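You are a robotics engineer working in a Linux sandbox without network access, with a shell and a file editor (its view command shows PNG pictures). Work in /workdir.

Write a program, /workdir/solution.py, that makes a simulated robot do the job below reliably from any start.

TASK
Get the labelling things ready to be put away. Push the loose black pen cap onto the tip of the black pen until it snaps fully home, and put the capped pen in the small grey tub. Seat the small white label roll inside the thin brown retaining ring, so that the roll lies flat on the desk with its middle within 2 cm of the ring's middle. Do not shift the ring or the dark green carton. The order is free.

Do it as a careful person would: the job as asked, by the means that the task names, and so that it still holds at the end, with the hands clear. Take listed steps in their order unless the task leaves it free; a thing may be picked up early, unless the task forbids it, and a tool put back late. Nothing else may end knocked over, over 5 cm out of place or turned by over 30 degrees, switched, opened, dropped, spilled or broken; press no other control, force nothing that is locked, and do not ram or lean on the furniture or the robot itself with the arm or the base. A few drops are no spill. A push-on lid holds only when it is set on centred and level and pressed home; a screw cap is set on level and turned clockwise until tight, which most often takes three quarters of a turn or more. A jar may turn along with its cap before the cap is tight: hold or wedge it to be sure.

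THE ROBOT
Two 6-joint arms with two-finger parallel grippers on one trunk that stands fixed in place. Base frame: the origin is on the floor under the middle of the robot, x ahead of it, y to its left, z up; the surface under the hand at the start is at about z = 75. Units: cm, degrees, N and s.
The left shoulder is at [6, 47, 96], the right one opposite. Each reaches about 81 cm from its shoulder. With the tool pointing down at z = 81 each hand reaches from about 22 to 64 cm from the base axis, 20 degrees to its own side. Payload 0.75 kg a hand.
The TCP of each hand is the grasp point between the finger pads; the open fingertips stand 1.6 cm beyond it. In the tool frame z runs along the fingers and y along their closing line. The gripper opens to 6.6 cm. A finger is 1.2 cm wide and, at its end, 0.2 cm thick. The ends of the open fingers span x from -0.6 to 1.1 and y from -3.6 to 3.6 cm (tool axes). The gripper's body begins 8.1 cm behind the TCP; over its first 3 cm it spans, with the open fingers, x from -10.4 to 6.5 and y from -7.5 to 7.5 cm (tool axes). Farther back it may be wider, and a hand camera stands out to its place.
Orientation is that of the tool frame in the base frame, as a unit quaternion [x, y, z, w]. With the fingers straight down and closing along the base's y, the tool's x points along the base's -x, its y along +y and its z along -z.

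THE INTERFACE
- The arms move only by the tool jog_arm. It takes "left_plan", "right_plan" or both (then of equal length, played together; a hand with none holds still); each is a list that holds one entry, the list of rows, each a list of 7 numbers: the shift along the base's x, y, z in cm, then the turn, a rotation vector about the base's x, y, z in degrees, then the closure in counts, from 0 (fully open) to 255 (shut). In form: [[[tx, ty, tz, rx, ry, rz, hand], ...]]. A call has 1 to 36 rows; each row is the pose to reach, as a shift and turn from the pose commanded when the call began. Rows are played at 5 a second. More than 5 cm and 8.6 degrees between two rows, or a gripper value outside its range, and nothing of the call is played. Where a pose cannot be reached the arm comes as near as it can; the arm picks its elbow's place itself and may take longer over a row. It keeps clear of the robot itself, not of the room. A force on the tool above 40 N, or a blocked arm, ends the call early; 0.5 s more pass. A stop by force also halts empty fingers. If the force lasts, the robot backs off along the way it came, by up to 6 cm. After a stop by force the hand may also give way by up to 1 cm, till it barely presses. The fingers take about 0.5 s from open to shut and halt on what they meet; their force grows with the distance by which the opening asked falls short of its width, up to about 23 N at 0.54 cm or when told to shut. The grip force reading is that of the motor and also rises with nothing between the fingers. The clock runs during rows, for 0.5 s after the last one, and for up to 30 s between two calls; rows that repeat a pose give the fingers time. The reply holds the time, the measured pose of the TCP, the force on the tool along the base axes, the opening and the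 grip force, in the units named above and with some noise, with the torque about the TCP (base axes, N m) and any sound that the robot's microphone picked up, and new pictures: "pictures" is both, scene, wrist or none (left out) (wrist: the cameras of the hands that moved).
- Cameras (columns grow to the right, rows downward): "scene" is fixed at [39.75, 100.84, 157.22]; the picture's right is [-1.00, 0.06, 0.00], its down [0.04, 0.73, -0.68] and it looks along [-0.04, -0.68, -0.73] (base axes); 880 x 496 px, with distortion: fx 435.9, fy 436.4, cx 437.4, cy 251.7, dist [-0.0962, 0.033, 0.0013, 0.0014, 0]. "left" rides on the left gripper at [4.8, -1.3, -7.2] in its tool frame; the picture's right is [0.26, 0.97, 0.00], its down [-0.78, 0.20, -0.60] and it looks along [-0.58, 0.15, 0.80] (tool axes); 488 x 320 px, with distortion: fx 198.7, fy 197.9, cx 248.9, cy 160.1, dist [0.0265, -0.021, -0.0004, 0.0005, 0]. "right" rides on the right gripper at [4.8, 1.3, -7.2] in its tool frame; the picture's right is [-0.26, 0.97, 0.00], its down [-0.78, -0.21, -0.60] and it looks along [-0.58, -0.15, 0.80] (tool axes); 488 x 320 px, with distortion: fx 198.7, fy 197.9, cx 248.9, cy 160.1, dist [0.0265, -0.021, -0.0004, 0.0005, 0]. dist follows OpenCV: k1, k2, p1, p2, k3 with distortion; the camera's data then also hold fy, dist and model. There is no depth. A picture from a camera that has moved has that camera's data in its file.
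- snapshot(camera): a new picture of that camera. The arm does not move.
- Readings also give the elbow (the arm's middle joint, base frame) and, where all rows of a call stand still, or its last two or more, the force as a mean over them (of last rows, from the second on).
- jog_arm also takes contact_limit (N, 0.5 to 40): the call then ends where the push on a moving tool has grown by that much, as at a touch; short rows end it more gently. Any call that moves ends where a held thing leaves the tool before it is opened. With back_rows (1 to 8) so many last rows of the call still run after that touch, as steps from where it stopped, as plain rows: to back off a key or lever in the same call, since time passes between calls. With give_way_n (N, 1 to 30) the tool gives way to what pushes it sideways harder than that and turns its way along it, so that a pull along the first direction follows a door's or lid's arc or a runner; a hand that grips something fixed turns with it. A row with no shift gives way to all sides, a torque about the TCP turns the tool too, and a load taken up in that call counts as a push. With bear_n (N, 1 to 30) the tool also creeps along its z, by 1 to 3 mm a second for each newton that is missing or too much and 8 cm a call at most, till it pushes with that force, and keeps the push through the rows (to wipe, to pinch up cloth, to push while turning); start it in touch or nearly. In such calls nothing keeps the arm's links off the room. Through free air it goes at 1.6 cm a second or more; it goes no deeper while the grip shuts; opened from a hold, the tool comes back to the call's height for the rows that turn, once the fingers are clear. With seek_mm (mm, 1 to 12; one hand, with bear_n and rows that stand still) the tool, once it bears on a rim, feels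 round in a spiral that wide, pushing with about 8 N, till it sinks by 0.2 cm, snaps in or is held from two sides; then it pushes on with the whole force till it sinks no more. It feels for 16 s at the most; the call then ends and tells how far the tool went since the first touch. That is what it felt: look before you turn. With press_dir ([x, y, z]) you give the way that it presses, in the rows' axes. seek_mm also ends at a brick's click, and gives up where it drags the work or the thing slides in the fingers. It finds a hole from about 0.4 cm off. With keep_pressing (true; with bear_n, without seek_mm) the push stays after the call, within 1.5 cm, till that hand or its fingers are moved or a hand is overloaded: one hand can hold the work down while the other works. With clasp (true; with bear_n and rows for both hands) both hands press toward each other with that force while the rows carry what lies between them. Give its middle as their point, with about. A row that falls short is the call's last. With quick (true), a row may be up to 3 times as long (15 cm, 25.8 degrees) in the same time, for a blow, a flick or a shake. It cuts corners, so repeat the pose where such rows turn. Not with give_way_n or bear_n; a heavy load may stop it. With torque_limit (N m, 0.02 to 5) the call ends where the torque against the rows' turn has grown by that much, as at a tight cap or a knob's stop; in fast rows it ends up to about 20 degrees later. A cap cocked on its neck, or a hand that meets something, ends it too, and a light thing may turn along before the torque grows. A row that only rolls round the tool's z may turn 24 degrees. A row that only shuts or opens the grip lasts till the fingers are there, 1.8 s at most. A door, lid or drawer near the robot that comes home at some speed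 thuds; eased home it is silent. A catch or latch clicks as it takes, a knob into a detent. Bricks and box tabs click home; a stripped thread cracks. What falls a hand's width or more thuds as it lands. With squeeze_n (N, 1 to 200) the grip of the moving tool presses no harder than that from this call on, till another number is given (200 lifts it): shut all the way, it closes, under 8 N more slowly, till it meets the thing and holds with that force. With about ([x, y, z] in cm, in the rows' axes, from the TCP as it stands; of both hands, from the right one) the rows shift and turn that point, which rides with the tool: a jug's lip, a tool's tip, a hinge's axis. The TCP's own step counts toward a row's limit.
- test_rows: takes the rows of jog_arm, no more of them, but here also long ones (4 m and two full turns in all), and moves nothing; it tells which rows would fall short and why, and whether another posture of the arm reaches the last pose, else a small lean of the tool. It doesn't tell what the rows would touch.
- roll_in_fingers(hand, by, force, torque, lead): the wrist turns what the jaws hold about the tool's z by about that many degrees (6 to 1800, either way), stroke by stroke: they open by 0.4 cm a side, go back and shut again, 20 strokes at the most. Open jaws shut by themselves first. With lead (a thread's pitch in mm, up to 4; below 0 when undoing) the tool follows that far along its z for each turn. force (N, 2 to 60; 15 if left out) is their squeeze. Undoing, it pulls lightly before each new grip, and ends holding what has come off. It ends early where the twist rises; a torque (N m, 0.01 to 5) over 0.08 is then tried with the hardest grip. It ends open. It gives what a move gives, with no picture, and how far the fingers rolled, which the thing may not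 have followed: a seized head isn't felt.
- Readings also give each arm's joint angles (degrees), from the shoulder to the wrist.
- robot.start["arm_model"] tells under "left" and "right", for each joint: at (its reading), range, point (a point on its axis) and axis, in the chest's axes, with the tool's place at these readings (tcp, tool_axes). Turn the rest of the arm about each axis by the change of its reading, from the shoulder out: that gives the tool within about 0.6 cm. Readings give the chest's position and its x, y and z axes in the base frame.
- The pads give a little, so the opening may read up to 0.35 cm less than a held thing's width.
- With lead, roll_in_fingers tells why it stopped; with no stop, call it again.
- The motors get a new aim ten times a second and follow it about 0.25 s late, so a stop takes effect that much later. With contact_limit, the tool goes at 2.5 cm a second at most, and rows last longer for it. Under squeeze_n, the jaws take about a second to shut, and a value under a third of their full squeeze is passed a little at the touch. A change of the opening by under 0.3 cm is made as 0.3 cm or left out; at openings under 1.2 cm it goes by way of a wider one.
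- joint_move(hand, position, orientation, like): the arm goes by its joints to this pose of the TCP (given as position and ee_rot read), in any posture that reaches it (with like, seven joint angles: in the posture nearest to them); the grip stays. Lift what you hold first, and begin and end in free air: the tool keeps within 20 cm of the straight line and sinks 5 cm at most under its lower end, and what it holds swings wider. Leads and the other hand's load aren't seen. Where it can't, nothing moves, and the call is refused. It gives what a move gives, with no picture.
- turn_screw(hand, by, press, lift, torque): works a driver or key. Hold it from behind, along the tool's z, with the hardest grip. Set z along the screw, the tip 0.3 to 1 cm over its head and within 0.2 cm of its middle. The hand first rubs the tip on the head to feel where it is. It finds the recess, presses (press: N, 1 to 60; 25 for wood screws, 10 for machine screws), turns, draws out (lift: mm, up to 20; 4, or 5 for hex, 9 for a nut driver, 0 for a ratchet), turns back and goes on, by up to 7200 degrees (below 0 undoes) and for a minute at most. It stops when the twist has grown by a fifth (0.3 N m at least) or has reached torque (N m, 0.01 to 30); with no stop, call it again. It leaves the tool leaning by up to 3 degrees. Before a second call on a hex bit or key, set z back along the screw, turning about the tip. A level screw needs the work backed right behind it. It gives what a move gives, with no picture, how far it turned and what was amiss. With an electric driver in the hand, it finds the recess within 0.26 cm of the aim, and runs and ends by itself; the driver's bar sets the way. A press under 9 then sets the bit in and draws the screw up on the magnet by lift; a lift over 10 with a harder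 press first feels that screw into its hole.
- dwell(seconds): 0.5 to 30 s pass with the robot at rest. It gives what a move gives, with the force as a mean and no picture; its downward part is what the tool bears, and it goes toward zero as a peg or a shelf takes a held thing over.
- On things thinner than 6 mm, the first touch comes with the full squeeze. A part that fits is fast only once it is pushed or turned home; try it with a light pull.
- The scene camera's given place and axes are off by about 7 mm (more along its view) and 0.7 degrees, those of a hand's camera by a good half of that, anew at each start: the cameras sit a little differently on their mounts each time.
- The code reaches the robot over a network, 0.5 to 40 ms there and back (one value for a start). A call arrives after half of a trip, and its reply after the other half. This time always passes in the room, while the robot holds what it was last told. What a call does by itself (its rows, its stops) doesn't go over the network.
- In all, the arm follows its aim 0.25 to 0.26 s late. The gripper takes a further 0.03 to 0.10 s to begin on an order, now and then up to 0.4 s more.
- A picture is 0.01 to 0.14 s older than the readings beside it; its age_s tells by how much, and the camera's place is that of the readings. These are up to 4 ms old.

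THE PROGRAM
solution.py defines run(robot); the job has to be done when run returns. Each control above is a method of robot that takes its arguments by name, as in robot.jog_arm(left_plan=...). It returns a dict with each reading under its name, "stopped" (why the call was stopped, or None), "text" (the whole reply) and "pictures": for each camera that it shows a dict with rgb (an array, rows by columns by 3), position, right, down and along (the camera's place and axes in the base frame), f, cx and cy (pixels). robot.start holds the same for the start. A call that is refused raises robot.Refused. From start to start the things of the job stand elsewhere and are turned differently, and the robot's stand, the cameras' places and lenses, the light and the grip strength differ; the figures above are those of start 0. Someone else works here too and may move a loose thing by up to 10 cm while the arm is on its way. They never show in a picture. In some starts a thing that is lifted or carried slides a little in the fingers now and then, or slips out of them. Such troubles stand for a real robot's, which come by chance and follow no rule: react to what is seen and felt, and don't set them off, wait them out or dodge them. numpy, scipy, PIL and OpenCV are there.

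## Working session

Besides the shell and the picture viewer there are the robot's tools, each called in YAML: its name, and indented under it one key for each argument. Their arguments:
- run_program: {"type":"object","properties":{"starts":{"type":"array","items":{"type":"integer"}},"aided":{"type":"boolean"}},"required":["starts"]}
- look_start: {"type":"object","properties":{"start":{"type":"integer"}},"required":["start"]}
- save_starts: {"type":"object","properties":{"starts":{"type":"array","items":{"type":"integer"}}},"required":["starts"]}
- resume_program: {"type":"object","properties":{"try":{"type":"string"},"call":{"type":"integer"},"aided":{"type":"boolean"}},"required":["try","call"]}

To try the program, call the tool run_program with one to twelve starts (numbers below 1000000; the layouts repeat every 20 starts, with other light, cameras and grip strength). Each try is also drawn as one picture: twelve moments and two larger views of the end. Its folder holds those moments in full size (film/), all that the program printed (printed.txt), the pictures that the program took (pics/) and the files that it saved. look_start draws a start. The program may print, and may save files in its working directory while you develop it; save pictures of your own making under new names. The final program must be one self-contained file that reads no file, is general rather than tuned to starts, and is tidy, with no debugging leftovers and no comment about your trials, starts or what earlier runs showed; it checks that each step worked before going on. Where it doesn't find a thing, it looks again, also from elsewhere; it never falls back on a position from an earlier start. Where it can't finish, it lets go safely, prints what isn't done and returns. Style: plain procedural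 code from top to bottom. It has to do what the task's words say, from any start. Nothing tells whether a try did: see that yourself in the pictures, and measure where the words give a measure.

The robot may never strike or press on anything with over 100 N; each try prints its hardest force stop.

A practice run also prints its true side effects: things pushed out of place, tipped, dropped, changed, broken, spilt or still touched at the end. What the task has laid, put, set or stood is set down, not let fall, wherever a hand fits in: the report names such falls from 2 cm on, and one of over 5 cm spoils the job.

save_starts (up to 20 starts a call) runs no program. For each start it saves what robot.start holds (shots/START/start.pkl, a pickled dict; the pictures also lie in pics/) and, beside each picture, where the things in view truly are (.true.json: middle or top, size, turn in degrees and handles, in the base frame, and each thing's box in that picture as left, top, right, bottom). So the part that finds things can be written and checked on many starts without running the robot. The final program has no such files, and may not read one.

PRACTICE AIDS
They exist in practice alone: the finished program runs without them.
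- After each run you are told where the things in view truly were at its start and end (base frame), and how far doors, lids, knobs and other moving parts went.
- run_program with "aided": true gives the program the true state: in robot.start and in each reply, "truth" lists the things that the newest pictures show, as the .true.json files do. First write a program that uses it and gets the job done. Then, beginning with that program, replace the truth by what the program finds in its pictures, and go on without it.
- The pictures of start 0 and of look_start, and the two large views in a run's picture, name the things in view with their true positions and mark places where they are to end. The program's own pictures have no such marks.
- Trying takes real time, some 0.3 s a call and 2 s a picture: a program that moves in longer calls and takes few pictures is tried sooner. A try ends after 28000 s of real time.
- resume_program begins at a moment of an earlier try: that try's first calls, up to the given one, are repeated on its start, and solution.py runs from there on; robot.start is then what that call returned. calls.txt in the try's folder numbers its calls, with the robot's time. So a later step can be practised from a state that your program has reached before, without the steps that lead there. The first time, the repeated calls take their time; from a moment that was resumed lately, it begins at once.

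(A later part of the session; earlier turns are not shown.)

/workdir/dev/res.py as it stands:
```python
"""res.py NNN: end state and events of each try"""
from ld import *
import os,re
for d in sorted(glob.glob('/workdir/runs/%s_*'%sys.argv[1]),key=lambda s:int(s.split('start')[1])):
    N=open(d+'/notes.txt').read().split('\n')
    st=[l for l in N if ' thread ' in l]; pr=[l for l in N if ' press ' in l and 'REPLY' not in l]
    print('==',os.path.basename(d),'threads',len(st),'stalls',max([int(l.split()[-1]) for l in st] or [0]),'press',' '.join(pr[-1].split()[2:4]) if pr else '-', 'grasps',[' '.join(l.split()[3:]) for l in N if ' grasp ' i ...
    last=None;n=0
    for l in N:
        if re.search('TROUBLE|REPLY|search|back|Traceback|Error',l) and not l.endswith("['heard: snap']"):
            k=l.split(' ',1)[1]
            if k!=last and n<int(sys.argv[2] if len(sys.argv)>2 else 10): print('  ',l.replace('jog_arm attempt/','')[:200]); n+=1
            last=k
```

```bash
cd /workdir/dev; python3 res.py 026 9 | cut -c1-170; grep -A32 -m1 'seen roll' ../runs/026_start25/notes.txt | cut -c1-160; cat an28.py; python3 an28.py ../runs/026_start25 ring;  python3 an28.py ../runs/026_start25 roll; python3 an28.py ../runs/026_start32 carton
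```

```text
== 026_start25 threads 10 stalls 0 press 6.0 5.06 grasps ['45 0 True 0.4', '45 0 True 0.4', '0 -10 True 0.16'] 3 done
   96 TROUBLE injected drop leave_cap left [44.12, 7.61, 94.32]
   97 REPLY stow_pen/g None ['heard: thud, thud']
   98 TROUBLE stow_pen the pen slipped out of the fingers
   112 search pen [44.17, 11.09, 75.56] -7.66
   165 REPLY seat_roll/approach/g/travel/swing/follow/play stopped in row 7 (right hand): the held thing left the tool; the commanded pose is now the measured one []
   165 TROUBLE seat_roll the roll slipped out of the fingers
   172 search roll [41.94, -14.58, 78.77] 0.0
== 026_start27 threads 0 stalls 0 press - grasps ['45 0 True 0.4', '45 0 True 0.4'] 1 done
   62 TROUBLE injected drop travel left [43.91, 14.45, 94.32]
   63 REPLY cap_pen/join/g None ['heard: thud, thud']
   64 REPLY cap_pen/join/g/play None ['heard: thud']
   64 TROUBLE cap_pen the pen slipped out of the fingers
   65 REPLY cap_pen/fetch/take/g/park/g/travel/swing/follow/play stopped in row 11 (right hand): the held thing left the tool; the commanded pose is now the measured one 
   65 TROUBLE cap_pen the cap slipped out of the fingers
   97 TROUBLE cap_pen the pen cannot be found
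== 026_start32 threads 9 stalls 0 press 7.5 5.06 grasps ['45 -5 True 0.32', '40 0 True 0.32', '45 0 True 0.4'] 3 done
   44 TROUBLE injected drop park left [42.2, 29.86, 99.42]
   45 REPLY cap_pen/fetch/take/g None ['heard: thud']
   46 TROUBLE cap_pen the pen slipped out of the fingers
   53 search pen [42.07, 30.73, 75.29] -88.29
== 026_start34 threads 11 stalls 0 press 7.5 5.15 grasps ['45 0 True 0.4', '45 0 True 0.4', '0 -15 True 0.16'] 3 done
   112 TROUBLE injected drop leave_cap left [43.94, 7.77, 94.24]
   113 REPLY stow_pen/g None ['heard: thud']
   114 TROUBLE stow_pen the pen slipped out of the fingers
   127 search pen [49.85, 8.88, 75.14] -12.13
== 026_start35 threads 17 stalls 5 press 6.0 5.07 grasps ['45 0 True 0.4', '45 0 True 0.4', '0 0 True 0.32'] 3 done
   104 TROUBLE injected drop look_round left [51.27, 12.32, 91.31]
   105 REPLY stow_pen/approach/g None ['heard: thud, thud']
   106 TROUBLE stow_pen the pen slipped out of the fingers
   118 search pen [51.87, 14.07, 75.58] -102.16
== 026_start39 threads 10 stalls 0 press 6.0 5.09 grasps ['45 0 True 0.4', '45 0 True 0.4', '30 5 True 0.32'] 3 done
   103 TROUBLE injected drop leave_cap left [44.12, 7.5, 94.56]
   104 REPLY stow_pen/g None ['heard: thud']
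   105 TROUBLE stow_pen the pen slipped out of the fingers
   118 search pen [38.61, 8.8, 75.12] -90.0
155 seen roll [48.19, -15.53, 78.67] -0.0
161 down [-0.02, -0.14, -0.14]
163 gap roll 2.92
165 REPLY jog_arm attempt/seat_roll/approach/g/travel/swing/follow/play stopped in row 7 (right hand): the held thing left the tool; the commanded pose is now t
165 TROUBLE seat_roll the roll slipped out of the fingers
172 search roll [41.94, -14.58, 78.77] 0.0
178 seen roll [41.92, -14.53, 78.74] 0.01
184 down [-0.16, -0.18, -0.17]
186 gap roll 2.94
189 roll in hand [-0.03, -0.05, 0.18] [-0.9, 0.27, 0.0] 0.83
191 roll in hand [0.02, -0.06, 0.0] [-0.11, 0.15, -0.0] 0.78
193 roll in hand [0.01, 0.05, 0.0] [-0.07, -0.08, 0.0] 0.77
193 seen ring [35.95, -13.45, 75.04] 0.0
197 down [0.05, -0.08, -0.08]
204 seated [35.94, -13.55, 78.7] [0.01, 0.0] 0.82 [35.99, -13.42, 75.01] 0.71
205 cpu 39.67
from ld import *
run=sys.argv[1]; name=NAMES[sys.argv[2]]
L=pickle.load(open(run+'/log.pkl','rb')); last=None
for i,l in enumerate(L):
    for x in l[2].get('truth') or []:
        if x['name']==name:
            k=(x['centre'],x.get('yaw'),x.get('tilt'))
            if k!=last: print(i,l[3]['stack'][-3:],k); last=k
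0 [] ([36.4, -14.5, 75.1], -89.0, 11)
165 ['swing', 'follow', 'play'] ([36.1, -13.7, 75.2], -93.0, 10)
186 ['take', 'set_gap', 'play'] ([36.1, -13.7, 75.2], -93.0, 9)
187 ['glide', 'follow', 'play'] ([36.0, -13.7, 75.1], -93.0, 11)
0 [] ([48.3, -15.9, 76.8], -111.0, 0)
163 ['take', 'set_gap', 'play'] ([48.3, -15.9, 76.8], -110.0, 0)
164 ['glide', 'follow', 'play'] ([48.4, -16.0, 81.3], -110.0, 1)
165 ['swing', 'follow', 'play'] ([42.0, -14.8, 76.9], -110.0, 2)
186 ['take', 'set_gap', 'play'] ([41.9, -14.9, 77.0], -111.0, 1)
187 ['glide', 'follow', 'play'] ([41.9, -15.0, 81.6], -112.0, 2)
188 ['swing', 'follow', 'play'] ([38.9, -16.3, 89.8], -97.0, 1)
190 ['swing', 'follow', 'play'] ([43.9, -19.5, 90.2], -97.0, 1)
192 ['swing', 'follow', 'play'] ([36.6, -14.4, 80.2], -96.0, 1)
194 ['swing', 'follow', 'play'] ([36.0, -13.7, 79.8], -96.0, 1)
195 ['glide', 'follow', 'play'] ([36.1, -13.6, 78.4], -97.0, 1)
196 ['glide', 'follow', 'play'] ([36.1, -13.7, 77.6], -97.0, 0)
197 ['glide', 'follow', 'play'] ([36.1, -13.8, 76.9], -96.0, 1)
198 ['release', 'set_gap', 'play'] ([36.1, -13.8, 76.8], -96.0, 0)
0 [] ([53.0, -5.0, 80.1], -90.0, 0)
41 ['take', 'set_gap', 'play'] ([53.1, -5.4, 80.1], -92.0, 0)
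```

```bash
cd /workdir; wc -l src/*.py; cat src/a_motion.py src/b_camera.py
```

```text
  303 src/a_motion.py
  248 src/b_camera.py
  215 src/c_shapes.py
  138 src/d_find.py
  180 src/e_plan.py
  120 src/f_look.py
  181 src/g_grasp.py
  150 src/h_join.py
  148 src/i_jobs.py
 1683 total
"""Cap the pen, lay it in the tub, and seat the label roll in its ring.

Units are cm and degrees. Poses are true poses in the base frame: the joint
offsets and the hand cameras' mounts are calibrated from pictures first.
"""
import itertools

import cv2
import numpy as np
from scipy.ndimage import map_coordinates
from scipy.optimize import least_squares
from scipy.spatial.transform import Rotation

HANDS = ("left", "right")
SIDE = {"left": 1, "right": -1}
UP = np.array([0.0, 0.0, 1.0])
JOINTS = [0, 1, 3, 4, 5, 6]
FULL_GAP = 6.6
WRIST_LENGTH = 20.0
# From shoulder to wrist: the most, and what an arm does with ease.
REACH, EASY_REACH = 59.5, 57.3

# A joint rests SAG * load from its aim, give or take its friction band.
SAG = np.array([0.0, 1.5, 0.95, 4.6, 2.0, 0.0])
BAND = np.array([0.13, 0.5, 0.36, 0.15, 0.22, 0.15])
BAND_BY_LOAD = np.array([0.0, 0.68, 0.0, 0.0, 0.0, 0.0])
# N cm of torque for each degree that a joint is held from its aim.
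STIFFNESS = np.array([280.0, 280.0, 280.0, 120.0, 150.0, 150.0])

ARMS = {}
HEARD = []


class Trouble(Exception):
    """A step that could not be done."""


# ---------------------------------------------------------------- kinematics

def turn(vector):
    return cv2.Rodrigues(np.radians(np.asarray(vector, float)))[0]


def turn_of(matrix):
    return Rotation.from_matrix(matrix).as_rotvec(degrees=True)


def unit(vector):
    vector = np.asarray(vector, float)
    return vector / np.maximum(np.linalg.norm(vector, axis=-1, keepdims=True), 1e-12)


def flat(heading):
    return np.array([np.cos(np.radians(heading)), np.sin(np.radians(heading)), 0.0])


def heading_of(vector):
    return np.degrees(np.arctan2(vector[1], vector[0]))


def lean(heading, tilt=0.0, roll=0.0, over=False):
    """Tool axes: the fingers lean by tilt towards the heading and roll about it.

    The hand camera rides under the fingers, or above them with over.
    """
    down = np.diag([1.0, -1.0, -1.0] if over else [-1.0, 1.0, -1.0])
    return turn([0, 0, heading]) @ turn([roll, 0, 0]) @ turn([0, -tilt, 0]) @ down


def chain(hand, joints):
    """The tool's place and axes, and each joint's axis and a point on it."""
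    arm = ARMS[hand]
    rot, shift, axes, points = np.eye(3), np.zeros(3), [], []
    for axis, point, angle in zip(arm["axes"], arm["points"], joints - arm["at"]):
        axes.append(rot @ axis)
        points.append(rot @ point + shift)
        step = turn(axis * angle)
        shift = shift + rot @ (point - step @ point)
        rot = rot @ step
    return rot @ arm["tcp"] + shift, rot @ arm["tool"], np.array(axes), np.array(points)


def solve(hand, place, axes, joints):
    """The joint angles for a pose, found from a guess nearby."""
    joints = np.array(joints, float)
    for _ in range(60):
        now, now_axes, hinges, points = chain(hand, joints)
        error = np.r_[place - now, np.radians(turn_of(axes @ now_axes.T)) * WRIST_LENGTH]
        if np.abs(error).max() < 1e-3:
            break
        jac = np.c_[np.cross(hinges, now - points), hinges * WRIST_LENGTH].T
        step = np.degrees(np.linalg.solve(jac.T @ jac + 0.05 * np.eye(6), jac.T @ error))
        joints += step * min(1.0, 10.0 / max(np.abs(step).max(), 1e-9))
    return joints


def stretch(hand, place, axes):
    """The distance from shoulder to wrist at a pose."""
    return np.linalg.norm(place - WRIST_LENGTH * axes[:, 2] - ARMS[hand]["points"][1])


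def posture(hand, place, axes, margin=10.0):
    """Joint angles for a pose, with elbow and wrist bent their usual way and some play left, or None."""
    if stretch(hand, place, axes) > REACH:
        return None
    arm = ARMS[hand]
    joints = np.array([0.0, 25.0, 75.0, 0.0, 0.0, 0.0])
    wrist = place - WRIST_LENGTH * axes[:, 2]
    joints[0] = -SIDE[hand] * heading_of(wrist - arm["points"][1])
    straight = chain(hand, joints)
    for _ in range(8):
        _, _, hinges, points = straight
        jac = np.cross(hinges[:3], points[4] - points[:3]).T
        joints[:3] += np.clip(np.degrees(np.linalg.lstsq(jac, wrist - points[4], rcond=None)[0]), -20, 20)
        straight = chain(hand, joints)
    _, tool, hinges, _ = straight
    swing = np.cross(tool[:, 2], axes[:, 2])
    joints[3] = np.degrees(np.arctan2(np.cross(hinges[4], swing) @ hinges[3], hinges[4] @ swing))
    joints[4] = np.degrees(np.arccos(np.clip(tool[:, 2] @ axes[:, 2], -1, 1)))
    _, tool, hinges, _ = chain(hand, joints)
    joints[5] = turn_of(axes @ tool.T) @ hinges[5]
    joints = solve(hand, place, axes, joints)
    low, high = arm["range"].T
    read = joints - arm["offset"]
    if np.any(read < low + margin) or np.any(read > high - margin) or read[4] < 5 + margin:
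        return None
    return joints


def pose(hand):
    """Where the tool truly is."""
    return chain(hand, ARMS[hand]["read"] + ARMS[hand]["offset"])[:2]


def load(hand, joints):
    """The weight that each joint bears, in a measure of its own."""
    tcp, _, axes, points = chain(hand, joints)
    masses = (points[[1, 2, 4]] + [points[2], points[4], tcp]) / 2
    return np.array([np.cross(masses[first:] - point, -UP).sum(0) @ axis
                     for first, axis, point in zip([0, 0, 1, 2, 2, 2], axes, points)]) / 100


# -------------------------------------------------------------------- motion

def set_up(robot):
    chest = np.array(robot.start["chest position"], float)
    for hand in HANDS:
        model = robot.start["arm_model"][hand]
        left, _, right = np.linalg.svd(np.array(model["tool_axes"]).T)
        ARMS[hand] = dict(
            at=np.array(model["at"])[JOINTS], range=np.array(model["range"])[JOINTS],
            axes=unit(np.array(model["axis"])[JOINTS]), points=np.array(model["point"])[JOINTS] + chest,
            tcp=model["tcp"] + chest, tool=left @ right, offset=np.zeros(6), mount=np.zeros(6),
            grip=0, held=None)
    take_readings(robot.start)
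    for hand in HANDS:
        forget_aim(hand)


def take_readings(reply):
    for hand in HANDS:
        axes = Rotation.from_quat(reply[hand + "_ee_rot"]).as_matrix()
        guess = np.array(reply[hand + "_joint angles"])[JOINTS]
        ARMS[hand]["read"] = solve(hand, np.array(reply[hand + "_position"]), axes, guess)
        ARMS[hand]["gap"] = reply[hand + "_finger_gap"]
    return reply


def forget_aim(hand):
    """Guess the commanded pose anew, as after a call that was cut short."""
    arm = ARMS[hand]
    arm["aim"] = arm["read"] - SAG * load(hand, arm["read"])
    arm["way"], arm["bias"], arm["push"] = np.zeros(6), np.zeros(6), np.zeros(3)


def lag(hand, joints):
    """How far the joints will rest from their aims, given the way they come and the hand's push."""
    arm, weight = ARMS[hand], load(hand, joints)
    tcp, _, axes, points = chain(hand, joints)
    give = np.cross(axes, tcp - points) @ arm["push"] / STIFFNESS
    return arm["bias"] + SAG * weight - give - arm["way"] * (BAND + BAND_BY_LOAD * np.abs(weight))


def play(robot, aims):
    """Lead hands through lists of joint aims. A stop, or a thing that slips out, raises Trouble."""
    plans = {}
    for hand, rows in aims.items():
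        place, axes = chain(hand, ARMS[hand]["aim"])[:2]
        plans[hand + "_plan"] = [[[*map(float, p - place), *map(float, turn_of(a @ axes.T)), ARMS[hand]["grip"]]
                                  for p, a in (chain(hand, aim)[:2] for aim in rows)]]
    reply = take_readings(robot.jog_arm(**plans))
    HEARD.extend(line for line in reply["text"].splitlines() if line.startswith("heard"))
    for hand, rows in aims.items():
        ARMS[hand]["aim"] = rows[-1]
        if reply["stopped"]:
            forget_aim(hand)
    for hand in HANDS:
        if ARMS[hand]["held"] and ARMS[hand]["gap"] < 0.4:
            raise Trouble(f"the {lose(hand)} slipped out of the fingers")
    if reply["stopped"]:
        raise Trouble(reply["stopped"])


def row_size(hand, first, second):
    """A step between two aims, as a share of the largest that a row may make."""
    (p, a), (q, b) = chain(hand, first)[:2], chain(hand, second)[:2]
    return max(np.linalg.norm(q - p) / 4.8, np.linalg.norm(turn_of(b @ a.T)) / 8.2)


def follow(robot, paths):
    """Lead the joints along paths of readings, with aims that make up for friction."""
    aims = {hand: [ARMS[hand]["aim"]] for hand in paths}
    last = {hand: ARMS[hand]["read"] for hand in paths}
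    for step in zip(*paths.values()):
        wanted = {}
        for hand, joints in zip(paths, step):
            moves = np.abs(joints - last[hand]) > 0.06
            ARMS[hand]["way"] = np.where(moves, np.sign(joints - last[hand]), ARMS[hand]["way"])
            last[hand] = np.where(moves, joints, last[hand])
            wanted[hand] = joints - lag(hand, joints)
        parts = int(np.ceil(max(row_size(hand, aims[hand][-1], wanted[hand]) for hand in paths) + 1e-6))
        for hand in paths:
            aims[hand] += list(np.linspace(aims[hand][-1], wanted[hand], parts + 1)[1:])
    for first in range(1, len(next(iter(aims.values()))), 36):
        play(robot, {hand: rows[first:first + 36] for hand, rows in aims.items()})
    for hand, path in paths.items():
        ARMS[hand]["bias"] += np.clip(ARMS[hand]["read"] - path[-1], -0.6, 0.6) * 0.7


def eased(count):
    share = np.arange(1, count + 1) / count
    return 0.25 * share + 0.75 * (1 - np.cos(np.pi * share)) / 2


def swing(robot, goals):
    """Go through free air by the joints to poses, given by hand."""
    ends = {}
    for hand, (place, axes) in goals.items():
        joints = posture(hand, place, axes, 2)
        if joints is None:
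            raise Trouble(f"the {hand} hand cannot reach {np.round(place)}")
        ends[hand] = joints - ARMS[hand]["offset"]
    count = 2 + int(max(np.abs((ends[h] - ARMS[h]["read"]) / [2.5, 2.5, 4, 6, 5, 6]).max() for h in ends))
    follow(robot, {hand: [ARMS[hand]["read"] + (end - ARMS[hand]["read"]) * share for share in eased(count)]
                   for hand, end in ends.items()})


def glide(robot, goals, speed=8.0):
    """Go in straight lines to poses, given by hand."""
    moves = {}
    for hand, (place, axes) in goals.items():
        start, start_axes = pose(hand)
        moves[hand] = start, start_axes, place - start, turn_of(axes @ start_axes.T)
    count = 1 + int(max(max(np.linalg.norm(shift) * 5 / speed, np.linalg.norm(twist) * 1.8 / speed)
                        for _, _, shift, twist in moves.values()))
    paths = {}
    for hand, (start, start_axes, shift, twist) in moves.items():
        joints, paths[hand] = ARMS[hand]["read"] + ARMS[hand]["offset"], []
        for share in eased(count):
            joints = solve(hand, start + shift * share, turn(twist * share) @ start_axes, joints)
            paths[hand].append(joints - ARMS[hand]["offset"])
    follow(robot, paths)


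def nudge(robot, shifts, push=np.zeros(3)):
    """Shift tools a little by their first three joints; the hands may push against each other."""
    aims = {}
    for hand, shift in shifts.items():
        arm = ARMS[hand]
        tcp, _, axes, points = chain(hand, arm["read"] + arm["offset"])
        levers = np.radians(np.cross(axes, tcp - points))[:3]
        steps = np.linalg.solve(levers.T, shift)
        steps = np.r_[steps * (np.abs(steps) * np.linalg.norm(levers, axis=1) > 0.025), 0, 0, 0]
        before = lag(hand, arm["read"])
        arm["way"], arm["push"] = np.where(steps == 0, arm["way"], np.sign(steps)), SIDE[hand] * push
        aims[hand] = [arm["aim"] + steps + before - lag(hand, arm["read"])]
    play(robot, aims)


def settle(robot, goals, within=0.12, speed=8.0):
    """Glide to poses and correct till the tools are there."""
    for _ in range(3):
        glide(robot, goals, speed)
        if all(np.linalg.norm(turn_of(pose(hand)[1] @ axes.T)) < 1 for hand, (_, axes) in goals.items()):
            break
    for _ in range(6):
        errors = {hand: place - pose(hand)[0] for hand, (place, _) in goals.items()}
        shifts = {hand: 0.8 * error / max(1, np.linalg.norm(error)) for hand, error in errors.items()
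                  if np.linalg.norm(error) > within}
        if not shifts:
            break
        nudge(robot, shifts)


def relax(robot, hand):
    """Put a hand's aims in the middle of the joints' friction, where it does not creep."""
    ARMS[hand]["way"], ARMS[hand]["push"] = np.zeros(6), np.zeros(3)
    follow(robot, {hand: [ARMS[hand]["read"]]})


def set_gap(robot, hand, gap):
    ARMS[hand]["grip"] = int(round(255 * (1 - gap / FULL_GAP)))
    play(robot, {hand: [ARMS[hand]["aim"]] * 3})

# ------------------------------------------------------------------- cameras

# A finger's outline in the tool frame; y counts from half the gap outwards.
FINGER_EDGES = np.array([[[0.85, 0.11, 1.6], [1.49, 1.48, -1.6]],
                         [[-0.12, -0.04, 1.6], [0.85, -0.04, 1.6]],
                         [[-1.87, 0.43, -3.4], [-0.12, -0.04, 1.6]]])
FINGER_HULL = np.array([[0.85, -0.04, 1.6], [0.85, 0.11, 1.6], [-0.12, -0.04, 1.6], [-3.0, 0.7, -6.5],
                        [1.5, 1.5, -1.6], [2.2, 0.3, -2.5], [2.4, 2.4, -3.0], [2.4, 2.6, -6.5], [2.4, 0.7, -6.5]])


def view_of(reply, hand):
    picture = reply["pictures"][hand]
    left, _, right = np.linalg.svd(np.array([picture[key] for key in ("right", "down", "along")]).T)
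    place, axes = chain(hand, ARMS[hand]["read"])[:2]
    lens = np.array([[picture["f"], 0, picture["cx"]], [0, picture["fy"], picture["cy"]], [0, 0, 1]])
    view = dict(hand=hand, read=ARMS[hand]["read"], gap=ARMS[hand]["gap"], rgb=picture["rgb"],
                lens=lens, dist=np.array(picture["dist"], float),
                seat=axes.T @ (picture["position"] - place), seat_axes=axes.T @ left @ right)
    view["soft"] = cv2.GaussianBlur(picture["rgb"].astype(np.float32), (0, 0), 0.6)
    view["grey"], view["black"] = tones(place_camera(view))
    return view


def tones(view):
    """How colourless and how like black plastic each pixel is, from 0 to 1; the fingers tell the colour cast."""
    tone = np.log(cv2.GaussianBlur(view["soft"], (0, 0), 0.6) + 12)
    light = cv2.morphologyEx(view["soft"].mean(2), cv2.MORPH_OPEN, np.ones((5, 5), np.uint8))
    fingers = (view["free"] == 0) & (light <= np.median(light[view["free"] == 0]))
    tone -= np.median(tone[fingers], axis=0)
    colour = (np.maximum(tone @ [-0.5, 1, -0.5] + 0.015, 0) / 0.1
              + np.maximum(np.abs(tone @ [1, 0, -1] + 0.08) - 0.12, 0) / 0.3)
    bright = np.maximum(light / np.percentile(light, 93) - 0.42, 0) / 0.45
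    return np.clip([1.3 - colour, 1 - colour - bright], 0, 1).astype(np.float32)


def look(robot, hand):
    ARMS[hand]["view"] = view_of(robot.snapshot(camera=hand), hand)
    return ARMS[hand]["view"]


def place_camera(view):
    """Put a view's camera where the calibration has it."""
    arm = ARMS[view["hand"]]
    view["tcp"], view["tool"], view["hinges"], view["points"] = chain(view["hand"], view["read"] + arm["offset"])
    view["eye"] = view["tcp"] + view["tool"] @ (view["seat"] + arm["mount"][:3])
    view["axes"] = view["tool"] @ turn(arm["mount"][3:]) @ view["seat_axes"]
    view["free"] = free_area(view)
    return view


def project(view, points):
    """Pixels of points; those behind the camera fall far outside the picture."""
    local = (np.asarray(points, float) - view["eye"]) @ view["axes"]
    x, y = (np.clip(local[..., i] / np.maximum(local[..., 2], 1e-3), -50, 50) for i in (0, 1))
    k1, k2, p1, p2, k3 = view["dist"]
    square = np.minimum(x * x + y * y, 2.6)
    gain = 1 + square * (k1 + square * (k2 + square * k3))
    x, y = (x * gain + 2 * p1 * x * y + p2 * (square + 2 * x * x),
            y * gain + 2 * p2 * x * y + p1 * (square + 2 * y * y))
    lens = view["lens"]
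    return np.stack([x * lens[0, 0] + lens[0, 2], y * lens[1, 1] + lens[1, 2]], -1)


def rays(view, pixels):
    ideal = cv2.undistortPoints(np.asarray(pixels, float).reshape(-1, 1, 2), view["lens"], view["dist"])
    return unit(np.c_[ideal.reshape(-1, 2), np.ones(len(ideal))] @ view["axes"].T)


def finger_points(tcp, tool, gap, shape, side):
    return tcp + ((shape + [0, gap / 2, 0]) * [1, side, 1]) @ tool.T


def blot(view, mask, points, margin):
    """Clear a mask within the hull of some points."""
    pixels = project(view, points[(points - view["eye"]) @ view["axes"][:, 2] > 0.2])
    if len(pixels) > 2:
        hull = cv2.convexHull(np.round(pixels).astype(np.int32))
        cv2.fillConvexPoly(mask, hull, 0)
        cv2.polylines(mask, [hull], True, 0, 2 * margin + 1)


def free_area(view):
    """The part of the picture that the hand's own fingers leave free."""
    mask = np.zeros(view["rgb"].shape[:2], np.uint8)
    mask[2:-2, 2:-2] = 1
    for side in (-1, 1):
        blot(view, mask, finger_points(view["tcp"], view["tool"], view["gap"], FINGER_HULL, side), 4)
    return mask


def sample(image, pixels):
    if image.ndim == 3:
        return np.stack([sample(image[..., i], pixels) for i in range(image.shape[2])], -1)
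    return map_coordinates(image, [pixels[..., 1], pixels[..., 0]], order=1, mode="nearest")


def peak(scores, offsets):
    """For each row of scores the offset of the best, between samples, and that score."""
    rows, best = np.arange(len(scores)), np.clip(scores.argmax(1), 1, scores.shape[1] - 2)
    before, top, after = scores[rows, best - 1], scores[rows, best], scores[rows, best + 1]
    between = np.clip(0.5 * (before - after) / np.minimum(before - 2 * top + after, -1e-9), -1, 1)
    return offsets[best] + between * (offsets[1] - offsets[0]), top


def soften(errors, scale):
    """Residuals whose squares make a Cauchy loss."""
    return np.sign(errors) * scale * np.sqrt(np.log1p((errors / scale) ** 2))


# --------------------------------------------------------------- calibration

def mount_from_fingers(views):
    """A camera's mount error, and the weight of that finding, from the open fingers' outline."""
    bright = np.percentile([view["soft"].mean(2) for view in views], 85, axis=0)
    view = dict(views[0])
    shares = np.linspace(0.1, 0.9, 12)[:, None]
    edge = np.vstack([a + (b - a) * shares for a, b in FINGER_EDGES])
    ahead = edge + 0.02 * np.repeat(FINGER_EDGES[:, 1] - FINGER_EDGES[:, 0], len(shares), 0)
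    middle = np.c_[np.full(len(edge), 0.4), np.zeros(len(edge)), np.minimum(edge[:, 2], 1.0)]
    edge, ahead, middle = (np.vstack([finger_points(0, np.eye(3), view["gap"], shape, side) for side in (-1, 1)])
                           for shape in (edge, ahead, middle))

    def seen(mount, points):
        view["eye"], view["axes"] = view["seat"] + mount[:3], turn(mount[3:]) @ view["seat_axes"]
        return project(view, points)

    mount = np.zeros(6)
    for span in (24, 16, 8, 4, 2):
        pixels = seen(mount, edge)
        normals = unit(seen(mount, ahead) - pixels)[:, ::-1] * [1, -1]
        normals *= np.sign(((pixels - seen(mount, middle)) * normals).sum(1))[:, None]
        offsets = np.arange(-span - 1, span + 1.1, 0.5)
        profile = sample(bright, pixels[:, None] + normals[:, None] * offsets[:, None])
        offset, _ = peak(profile[:, 2:] - profile[:, :-2], offsets[1:-1])
        found = pixels + normals * offset[:, None]
        fit = least_squares(lambda m: np.r_[soften(((seen(m, edge) - found) * normals).sum(1), span / 4) * 0.7,
                                            m / 0.3], mount)
        mount = fit.x
    return mount, fit.jac.T @ fit.jac


def spots_of(view):
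    if "spots" not in view:
        grey = np.sqrt(cv2.GaussianBlur(view["rgb"].astype(np.float32).mean(2), (0, 0), 0.5))
        grey = np.clip(grey * 235 / np.percentile(grey, 98), 0, 255).astype(np.uint8)
        sift = cv2.SIFT_create(1200, contrastThreshold=0.015, enable_precise_upscale=True)
        keys, marks = sift.detectAndCompute(grey, cv2.erode(view["free"], np.ones((15, 15), np.uint8)))
        if marks is None:
            return np.zeros((0, 3)), np.zeros((0, 128), np.float32)
        local = rays(view, [key.pt for key in keys]) @ view["axes"]
        view["spots"] = local / local[:, 2:], np.sqrt(marks / marks.sum(1, keepdims=True))
    return view["spots"]


def on_desk(view, local):
    """Where lines of sight, given in the camera's axes, come down among the things on the desk."""
    sight = unit(local @ view["axes"].T)
    return view["eye"] + sight * ((77.0 - view["eye"][2]) / np.minimum(sight[:, 2:], -0.15))


def tracks_in(views):
    """Spots that several views show, each as a list of (view, spot)."""
    parent = {}

    def root(item):
        while parent.setdefault(item, item) != item:
            item = parent[item]
        return item

    for i, j in itertools.combinations(range(len(views)), 2):
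        (here, marks), (there, others) = spots_of(views[i]), spots_of(views[j])
        if min(len(here), len(there)) < 10:
            continue
        pairs = np.array([(best.queryIdx, best.trainIdx) for best, second in
                          cv2.BFMatcher().knnMatch(marks, others, k=2) if best.distance < 0.78 * second.distance])
        if len(pairs) < 10:
            continue
        apart = on_desk(views[i], here[pairs[:, 0]]) - on_desk(views[j], there[pairs[:, 1]])
        pairs = pairs[np.linalg.norm(apart, axis=1) < 16]
        if len(pairs) < 10:
            continue
        _, agree = cv2.findEssentialMat(here[pairs[:, 0], :2], there[pairs[:, 1], :2], np.eye(3),
                                        cv2.RANSAC, 0.999, 0.005)
        if agree is not None and agree.sum() >= 9:
            for a, b in pairs[agree.ravel() > 0]:
                parent[root((i, a))] = root((j, b))
    tracks = {}
    for item in list(parent):
        tracks.setdefault(root(item), []).append(item)
    return [track for track in tracks.values() if len({view for view, _ in track}) == len(track)]


def calibrate(views):
    """Bundle adjustment for both arms' joint offsets and camera mounts.

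    Tells how many spots each view has that agree with the result.
    """
    tracks = tracks_in(views)
    if len(tracks) < 20:
        return np.zeros(len(views))
    spots = np.array([np.median([on_desk(views[i], spots_of(views[i])[0][[k]])[0] for i, k in track], axis=0)
                      for track in tracks])
    guess = spots.copy()
    seen_in = np.array([i for track in tracks for i, _ in track])
    seen_spot = np.repeat(np.arange(len(tracks)), [len(track) for track in tracks])
    seen_at = np.array([spots_of(views[i])[0][k, :2] for track in tracks for i, k in track])
    column = np.array([12 * HANDS.index(view["hand"]) for view in views])[seen_in]
    focal = views[0]["lens"][0, 0]
    prior, centre = np.zeros((24, 24)), np.zeros(24)
    for first, hand in zip((0, 12), HANDS):
        prior[first:first + 6, first:first + 6] = np.diag(np.array([1.5, 1.0, 1.5, 3.0, 3.0, 3.0]) ** -2)
        centre[first + 6:first + 12], prior[first + 6:first + 12, first + 6:first + 12] = ARMS[hand]["fingers"]
    for step in range(36):
        eye, axes, tool, hinges, points = (np.array([view[key] for view in views])[seen_in]
                                           for key in ("eye", "axes", "tool", "hinges", "points"))
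        sight = spots[seen_spot] - eye
        local = np.einsum("nij,ni->nj", axes, sight)
        depth = np.maximum(local[:, 2:], 3.0)
        errors = (local[:, :2] / depth - seen_at) * focal
        scale = max(0.5, 20 * 0.8 ** step)
        weight = 1.5 / np.sqrt(1 + (errors ** 2).sum(1) / scale ** 2) / (2 * scale) ** 0.5
        by_spot = (axes[:, :, :2] - axes[:, :, 2:] * (local[:, :2] / depth)[:, None]) * (focal / depth[:, None])
        by_spot = by_spot.transpose(0, 2, 1) * weight[:, None, None]
        tool_axes = tool.transpose(0, 2, 1)
        motions = np.concatenate([np.radians(np.cross(hinges, spots[seen_spot][:, None] - points)), tool_axes,
                                  np.radians(np.cross(tool_axes, sight[:, None]))], 1)
        by_arm = np.zeros((len(errors), 2, 24))
        for first in (0, 12):
            by_arm[column == first, :, first:first + 12] = -(by_spot @ motions.transpose(0, 2, 1))[column == first]
        weighted = errors * weight[:, None]
        own = np.tile(np.eye(3) * 0.002, (len(spots), 1, 1))
        shared, pull = np.zeros((len(spots), 3, 24)), 0.002 * (spots - guess)
        np.add.at(own, seen_spot, by_spot.transpose(0, 2, 1) @ by_spot)
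        np.add.at(shared, seen_spot, by_spot.transpose(0, 2, 1) @ by_arm)
        np.add.at(pull, seen_spot, np.einsum("nki,nk->ni", by_spot, weighted))
        own = np.linalg.inv(own)
        state = np.concatenate([np.r_[ARMS[hand]["offset"], ARMS[hand]["mount"]] for hand in HANDS])
        rows, reduced = by_arm.reshape(-1, 24), (own @ shared).reshape(-1, 24)
        change = -np.linalg.solve(rows.T @ rows + prior - shared.reshape(-1, 24).T @ reduced,
                                  rows.T @ weighted.ravel() + prior @ (state - centre) - reduced.T @ pull.ravel())
        spots -= np.einsum("nij,nj->ni", own, pull + shared @ change)
        for hand, values in zip(HANDS, (state + change).reshape(2, 12)):
            ARMS[hand]["offset"], ARMS[hand]["mount"] = values[:6], values[6:]
        for view in views:
            place_camera(view)
    return np.bincount(seen_in[np.linalg.norm(errors, axis=1) < 0.8], minlength=len(views))
```

```bash
cd /workdir; cat src/e_plan.py src/f_look.py
```

```text
# ------------------------------------------------------------------ planning

def box_points(low, high):
    grid = np.array(list(itertools.product(*(np.linspace(a, b, 2 + int((b - a) / 1.2)) for a, b in zip(low, high)))))
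    return grid[((grid == low) | (grid == high)).any(1)]


BODY = np.vstack([box_points([-10.4, -7.5, -12.0], [6.5, 7.5, -8.1]), box_points([-4, -4, -24], [4, 4, -12]),
                  box_points([3, -3, -8], [7.5, 3, -6])])
PAD_END = np.array([[-0.4, 0.0, 1.6], [0.85, 0.0, 1.6]])
FINGER = np.vstack([np.linspace(a, b, 2 + int(np.linalg.norm(b - a) / 0.5))
                    for a, b in itertools.combinations(np.vstack([FINGER_HULL, PAD_END]), 2)])
# Half the length and the radius of the room that each rod takes where it lies.
RODS = {"pen": (7.0, 0.5), "cap": (2.3, 0.7)}
# Points of what a hand carries.
BULK = {"pen": np.outer(np.linspace(-TIP, CAPPED_END, 15), AXIS), "cap": np.outer([-2.3, 0, 2.3], AXIS),
        "roll": np.vstack([circle(ROLL_RADIUS, 24)[0] - UP * depth for depth in (0, ROLL_HEIGHT)])}


def beyond(excess):
    """The distance from a solid, given how far a point lies past each of its bounds."""
    return np.linalg.norm(np.maximum(excess, 0), axis=1) + np.minimum(excess.max(1), 0)


def distances(points, ignore=None):
    """How far each point is from the desk and the things on it."""
    result = points[:, 2] - desk_level()
    for name in set(THINGS) - {"ring", ignore}:
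        local = (points - THINGS[name][0]) @ THINGS[name][1]
        if name == "carton":
            excess = np.c_[np.abs(local[:, :2]) - CARTON[:2] / 2, local[:, 2]]
        elif name == "tub":
            excess = np.c_[np.abs(beyond(np.abs(local[:, :2]) - TUB[:2] / 2) + 0.3) - 0.3, local[:, 2]]
        elif name == "roll":
            excess = np.c_[np.linalg.norm(local[:, :2], axis=1) - ROLL_RADIUS, local[:, 2]]
        else:
            excess = np.c_[np.abs(local[:, 0]), np.linalg.norm(local[:, 1:], axis=1)] - RODS[name]
        result = np.minimum(result, beyond(excess))
    return result


def desk_level():
    return THINGS["carton"][0][2] - CARTON[2] if "carton" in THINGS else DESK


def fingers_at(place, axes, gap):
    return np.vstack([finger_points(place, axes, gap, FINGER, side) for side in (-1, 1)])


def hand_at(place, axes, gap):
    return np.vstack([place + BODY @ axes.T, fingers_at(place, axes, gap)])


def holds(hand, name):
    return bool(ARMS[hand]["held"]) and ARMS[hand]["held"][0] == name


def held_pose(hand, place=None, axes=None):
    """Where the thing in a hand is, or will be with the tool at a pose."""
    if place is None:
        place, axes = pose(hand)
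    _, seat, seat_axes = ARMS[hand]["held"]
    return place + axes @ seat, axes @ seat_axes


def hold(hand, name, place, axes):
    """Note that a hand holds a thing which is now at a pose."""
    tcp, tool = pose(hand)
    ARMS[hand]["held"] = name, (place - tcp) @ tool, tool.T @ axes
    THINGS.pop(name, None)


def let_go(hand):
    """Note that a hand no longer holds its thing, and give the thing's name."""
    name = ARMS[hand]["held"][0]
    THINGS[name] = held_pose(hand)
    ARMS[hand]["held"] = None
    return name


def miss(name, place):
    """Note that a thing must be sought, beginning under a place."""
    THINGS[name] = np.r_[place[:2], DESK], np.eye(3)
    LOST.add(name)


def lose(hand):
    """Note that a hand's thing has fallen, and give the thing's name."""
    name = let_go(hand)
    miss(name, THINGS[name][0])
    return name


def tool_for(hand, place, axes):
    """The tool's pose that brings the thing in a hand to a pose."""
    _, seat, seat_axes = ARMS[hand]["held"]
    tool = axes @ seat_axes.T
    return place - tool @ seat, tool


def clearance(hand, place, axes):
    """How far a hand at a pose, with what it holds, is from everything on the desk."""
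    points = [hand_at(place, axes, ARMS[hand]["gap"])]
    if ARMS[hand]["held"]:
        seat, seat_axes = held_pose(hand, place, axes)
        points.append(seat + BULK[ARMS[hand]["held"][0]] @ seat_axes.T)
    return distances(np.vstack(points)).min()


def handiest(hand, poses, gap, ignore=None):
    """Of some poses, each with a cost, the best that a hand can take with room to spare, or None."""
    best, least = None, np.inf
    for place, axes, cost in poses:
        joints = posture(hand, place, axes) if cost < least else None
        if joints is not None:
            room = distances(hand_at(place, axes, gap), ignore).min()
            cost += (max(1.5 - room, 0) * 4 + max(35 - joints[4], 0) / 15 + max(abs(joints[5]) - 140, 0) / 15
                     + np.abs(joints[[3, 5]]).sum() / 400)
            if room > 0.4 and cost < least:
                best, least = (place, axes), cost
    return best


def raised(hand, place, axes, height=0.0):
    """A pose lifted to a height, and drawn towards the shoulder as far as the reach demands."""
    place = np.r_[place[:2], max(place[2], height)]
    inward = unit((ARMS[hand]["points"][1] - place + WRIST_LENGTH * axes[:, 2]) * [1, 1, 0])
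    for _ in range(30):
        place = place + inward * 0.5 * (stretch(hand, place, axes) > EASY_REACH)
    return place, axes


def cleared(hand, place, axes):
    """A pose lifted as far as it takes to be clear of the things."""
    for rise in range(16):
        stop = raised(hand, place + UP * rise, axes)
        if clearance(hand, *stop) > 0.7:
            break
    return stop


def way_is_clear(hand, start, end, room):
    first, last = solve(hand, *start, ARMS[hand]["read"] + ARMS[hand]["offset"]), posture(hand, *end, 2)
    return last is not None and all(clearance(hand, *chain(hand, joints)[:2]) > room
                                    for joints in np.linspace(first, last, 16))


def travel(robot, hand, place, axes):
    """Go to a pose by a way that leads over the things on the desk."""
    near = np.linalg.norm(place - pose(hand)[0]) < 9 and np.linalg.norm(turn_of(axes @ pose(hand)[1].T)) < 10
    for height in np.arange(DESK, DESK + 36, 3.0):
        start, end = raised(hand, *pose(hand), height), raised(hand, place, axes, height)
        if way_is_clear(hand, start, end, 0.6 if near else 2.0):
            break
    else:
        raise Trouble(f"the {hand} hand has no way to {np.round(place)}")
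    if np.linalg.norm(start[0] - pose(hand)[0]) > 0.3:
        glide(robot, {hand: start}, 10)
    swing(robot, {hand: end})
    if np.linalg.norm(end[0] - place) > 0.3:
        glide(robot, {hand: (place, axes)}, 10)


def mirrored(hand, place, heading, tilt, roll, over):
    """A pose given for the left hand, for either hand."""
    side = SIDE[hand]
    return np.array(place) * [1.0, side, 1.0], lean(heading * side, tilt, roll * side, over)


def other(hand):
    return HANDS[hand == "left"]


def park(robot, hand):
    """Take a hand out of the other's way."""
    place, axes = mirrored(hand, (42, 30, 100), -90, 45, 0, True)
    if np.linalg.norm(place - pose(hand)[0]) > 2:
        travel(robot, hand, place, axes)


# ------------------------------------------------------------------- looking

SURVEY = [((36, 28, 108), 0, 0, 0, False), ((46, 33, 102), -45, 5, 10, False), ((32, 20, 101), -5, 25, 25, False),
          ((42, 16, 103), 35, 8, -10, False), ((43, 31, 103), -90, 40, 0, True), ((46, 24, 98), -90, 55, 55, True),
          ((46, 16, 99), -90, 45, 0, True), ((49, 15, 101), 0, 40, -15, True)]
# In the tool frame: the hand camera's rough place, and its line of sight through the part that the fingers leave free.
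CAMERA_SEAT = np.array([4.8, 0.0, -7.2])
SIGHT = np.array([-0.34, 0.0, 0.94])
# The hands look from over the desk's front part alone, since tall things may stand at its back.
WORK_ROOM = np.array([[30.0, -42.0, DESK], [57.0, 38.0, DESK + 12]])


def tour(robot, shift):
    """Views of the whole desk with both hands."""
    views = []
    for place, *how in SURVEY:
        swing(robot, {hand: raised(hand, *mirrored(hand, np.add(place, shift), *how)) for hand in HANDS})
        views += [look(robot, hand) for hand in HANDS]
    return views


def survey(robot):
    """Calibrate the arms and their cameras, and find the things; look from elsewhere while any is missing."""
    views = []
    for shift in (0, 0, 0), (-3, 3, -2), (2, 5, 2):
        fresh = tour(robot, shift)
        views += fresh
        for hand in HANDS:
            ARMS[hand]["fingers"] = mount_from_fingers([view for view in views if view["hand"] == hand])
        spots = calibrate(views)
        note(spots)
        if all(sum(n > 15 for n, view in zip(spots, views) if view["hand"] == hand) > 4 for hand in HANDS):
            if find(fresh, "carton") and all([find(fresh, name) for name in SHAPES if name != "carton"]):
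                break
    for name in THINGS: note(name, THINGS[name][0], heading_of(THINGS[name][1][:, 0]))
    if "carton" not in THINGS:
        raise Trouble("the desk cannot be made out")
    for name in set(SHAPES) - set(THINGS):
        miss(name, THINGS["carton"][0])


def look_round(robot, hand):
    """A view in which a roll that the hand carries is left out."""
    view = look(robot, hand)
    if holds(hand, "roll"):
        place, axes, support, _ = fit_edges([view], roll_edges, *held_pose(hand), [0.2, 0.2, 0.2, 2, 2, 0])
        note("roll in hand", place - held_pose(hand)[0], turn_of(axes @ held_pose(hand)[1].T), support)
        if support > 0.5:
            hold(hand, "roll", place, axes)
        hide_roll(view, *held_pose(hand))
    return view


def hide_roll(view, place, axes):
    blot(view, view["free"], place + BULK["roll"] @ axes.T, 3)


def outlooks(hand, name, tcp, tool):
    """Two poses above a given one, a little apart, from which the hand's camera sees most of a thing."""
    arm, edges, (place, axes) = ARMS[hand], SHAPES[name][0], THINGS[name]
    ranked, across = [], unit(tool[:, 1] * [1, 1, 0])
    for offset in itertools.product((-9, -6, -3, 3, 6, 9), (-7, -3.5, 0, 3.5, 7), (0, 5)):
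        shift = np.array(offset) @ [across, np.cross(UP, across), UP]
        stop = cleared(hand, tcp + UP * 3.5 - tool[:, 2] * 1.5 + shift, tool)
        joints = posture(hand, *stop, 4)
        if joints is not None:
            view = place_camera(dict(arm["view"], read=joints - arm["offset"], gap=arm["gap"]))
            if holds(hand, "roll"):
                hide_roll(view, *held_pose(hand, *stop))
            share = len(contour(view, edges, place, axes)[0]) / len(edges((view["eye"] - place) @ axes)[0])
            ranked.append((0.02 * np.linalg.norm(offset) - share, stop))
    stops = [stop for _, stop in sorted(ranked, key=lambda item: item[0])]
    return stops[:1] + [stop for stop in stops if np.linalg.norm(stop[0] - stops[0][0]) > 4.5][:1]


def pose_over(hand, place):
    """The handiest pose from which a hand's camera looks down on a place, or None."""
    heading, poses = heading_of(place - ARMS[hand]["points"][1]), []
    for about, tilt, over in itertools.product((0, -30, 30, -60, 60), (0, 15, 30, 45), (False, True)):
        tool = lean(heading + about, tilt, 0, over)
        sight = tool @ SIGHT
        wanted = place + sight * (desk_level() + 28 - place[2]) / sight[2] - tool @ CAMERA_SEAT
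        stop = raised(hand, wanted, tool)
        poses.append((*stop, np.linalg.norm(stop[0] - wanted) / 4 + 4 * (1 + sight[2])))
    return handiest(hand, poses, FULL_GAP)


def views_over(robot, hand, spot, offsets):
    """Views down on places round a spot; the offsets count away from the hand's shoulder and across that way."""
    away = turn(UP * heading_of(spot - ARMS[hand]["points"][1]))
    views = []
    for offset in offsets:
        stop = pose_over(hand, np.clip(spot + away @ np.r_[offset, 0], *WORK_ROOM))
        if stop is not None:
            travel(robot, hand, *stop)
            views.append(look_round(robot, hand))
    return views


def search(robot, hand, name):
    """Look for a thing that is not where it was: near that place, then farther off, then with the other hand."""
    spot, views = THINGS[name][0], []
    near, far = [(-5, -5), (-5, 5), (5, 0)], [(-12, -12), (10, -12), (10, 12), (-12, 12)]
    for looker, offsets, within in (hand, near, 13), (hand, far, 24), (other(hand), near + far, 50):
        park(robot, other(looker))
        views += views_over(robot, looker, spot, offsets)
        if find(views, name, within):
            break
    park(robot, other(hand))
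    if name in LOST:
        raise Trouble(f"the {name} cannot be found")
    note("search", name, THINGS[name][0], heading_of(THINGS[name][1][:, 0]))


def refit_carton(views):
    place, axes, support, count = fit_edges(views, carton_edges, *THINGS["carton"], [0.4, 0.4, 0.4, 0.5, 0.5, 1])
    if support > 0.5 and count > 60:
        THINGS["carton"] = place, axes
```

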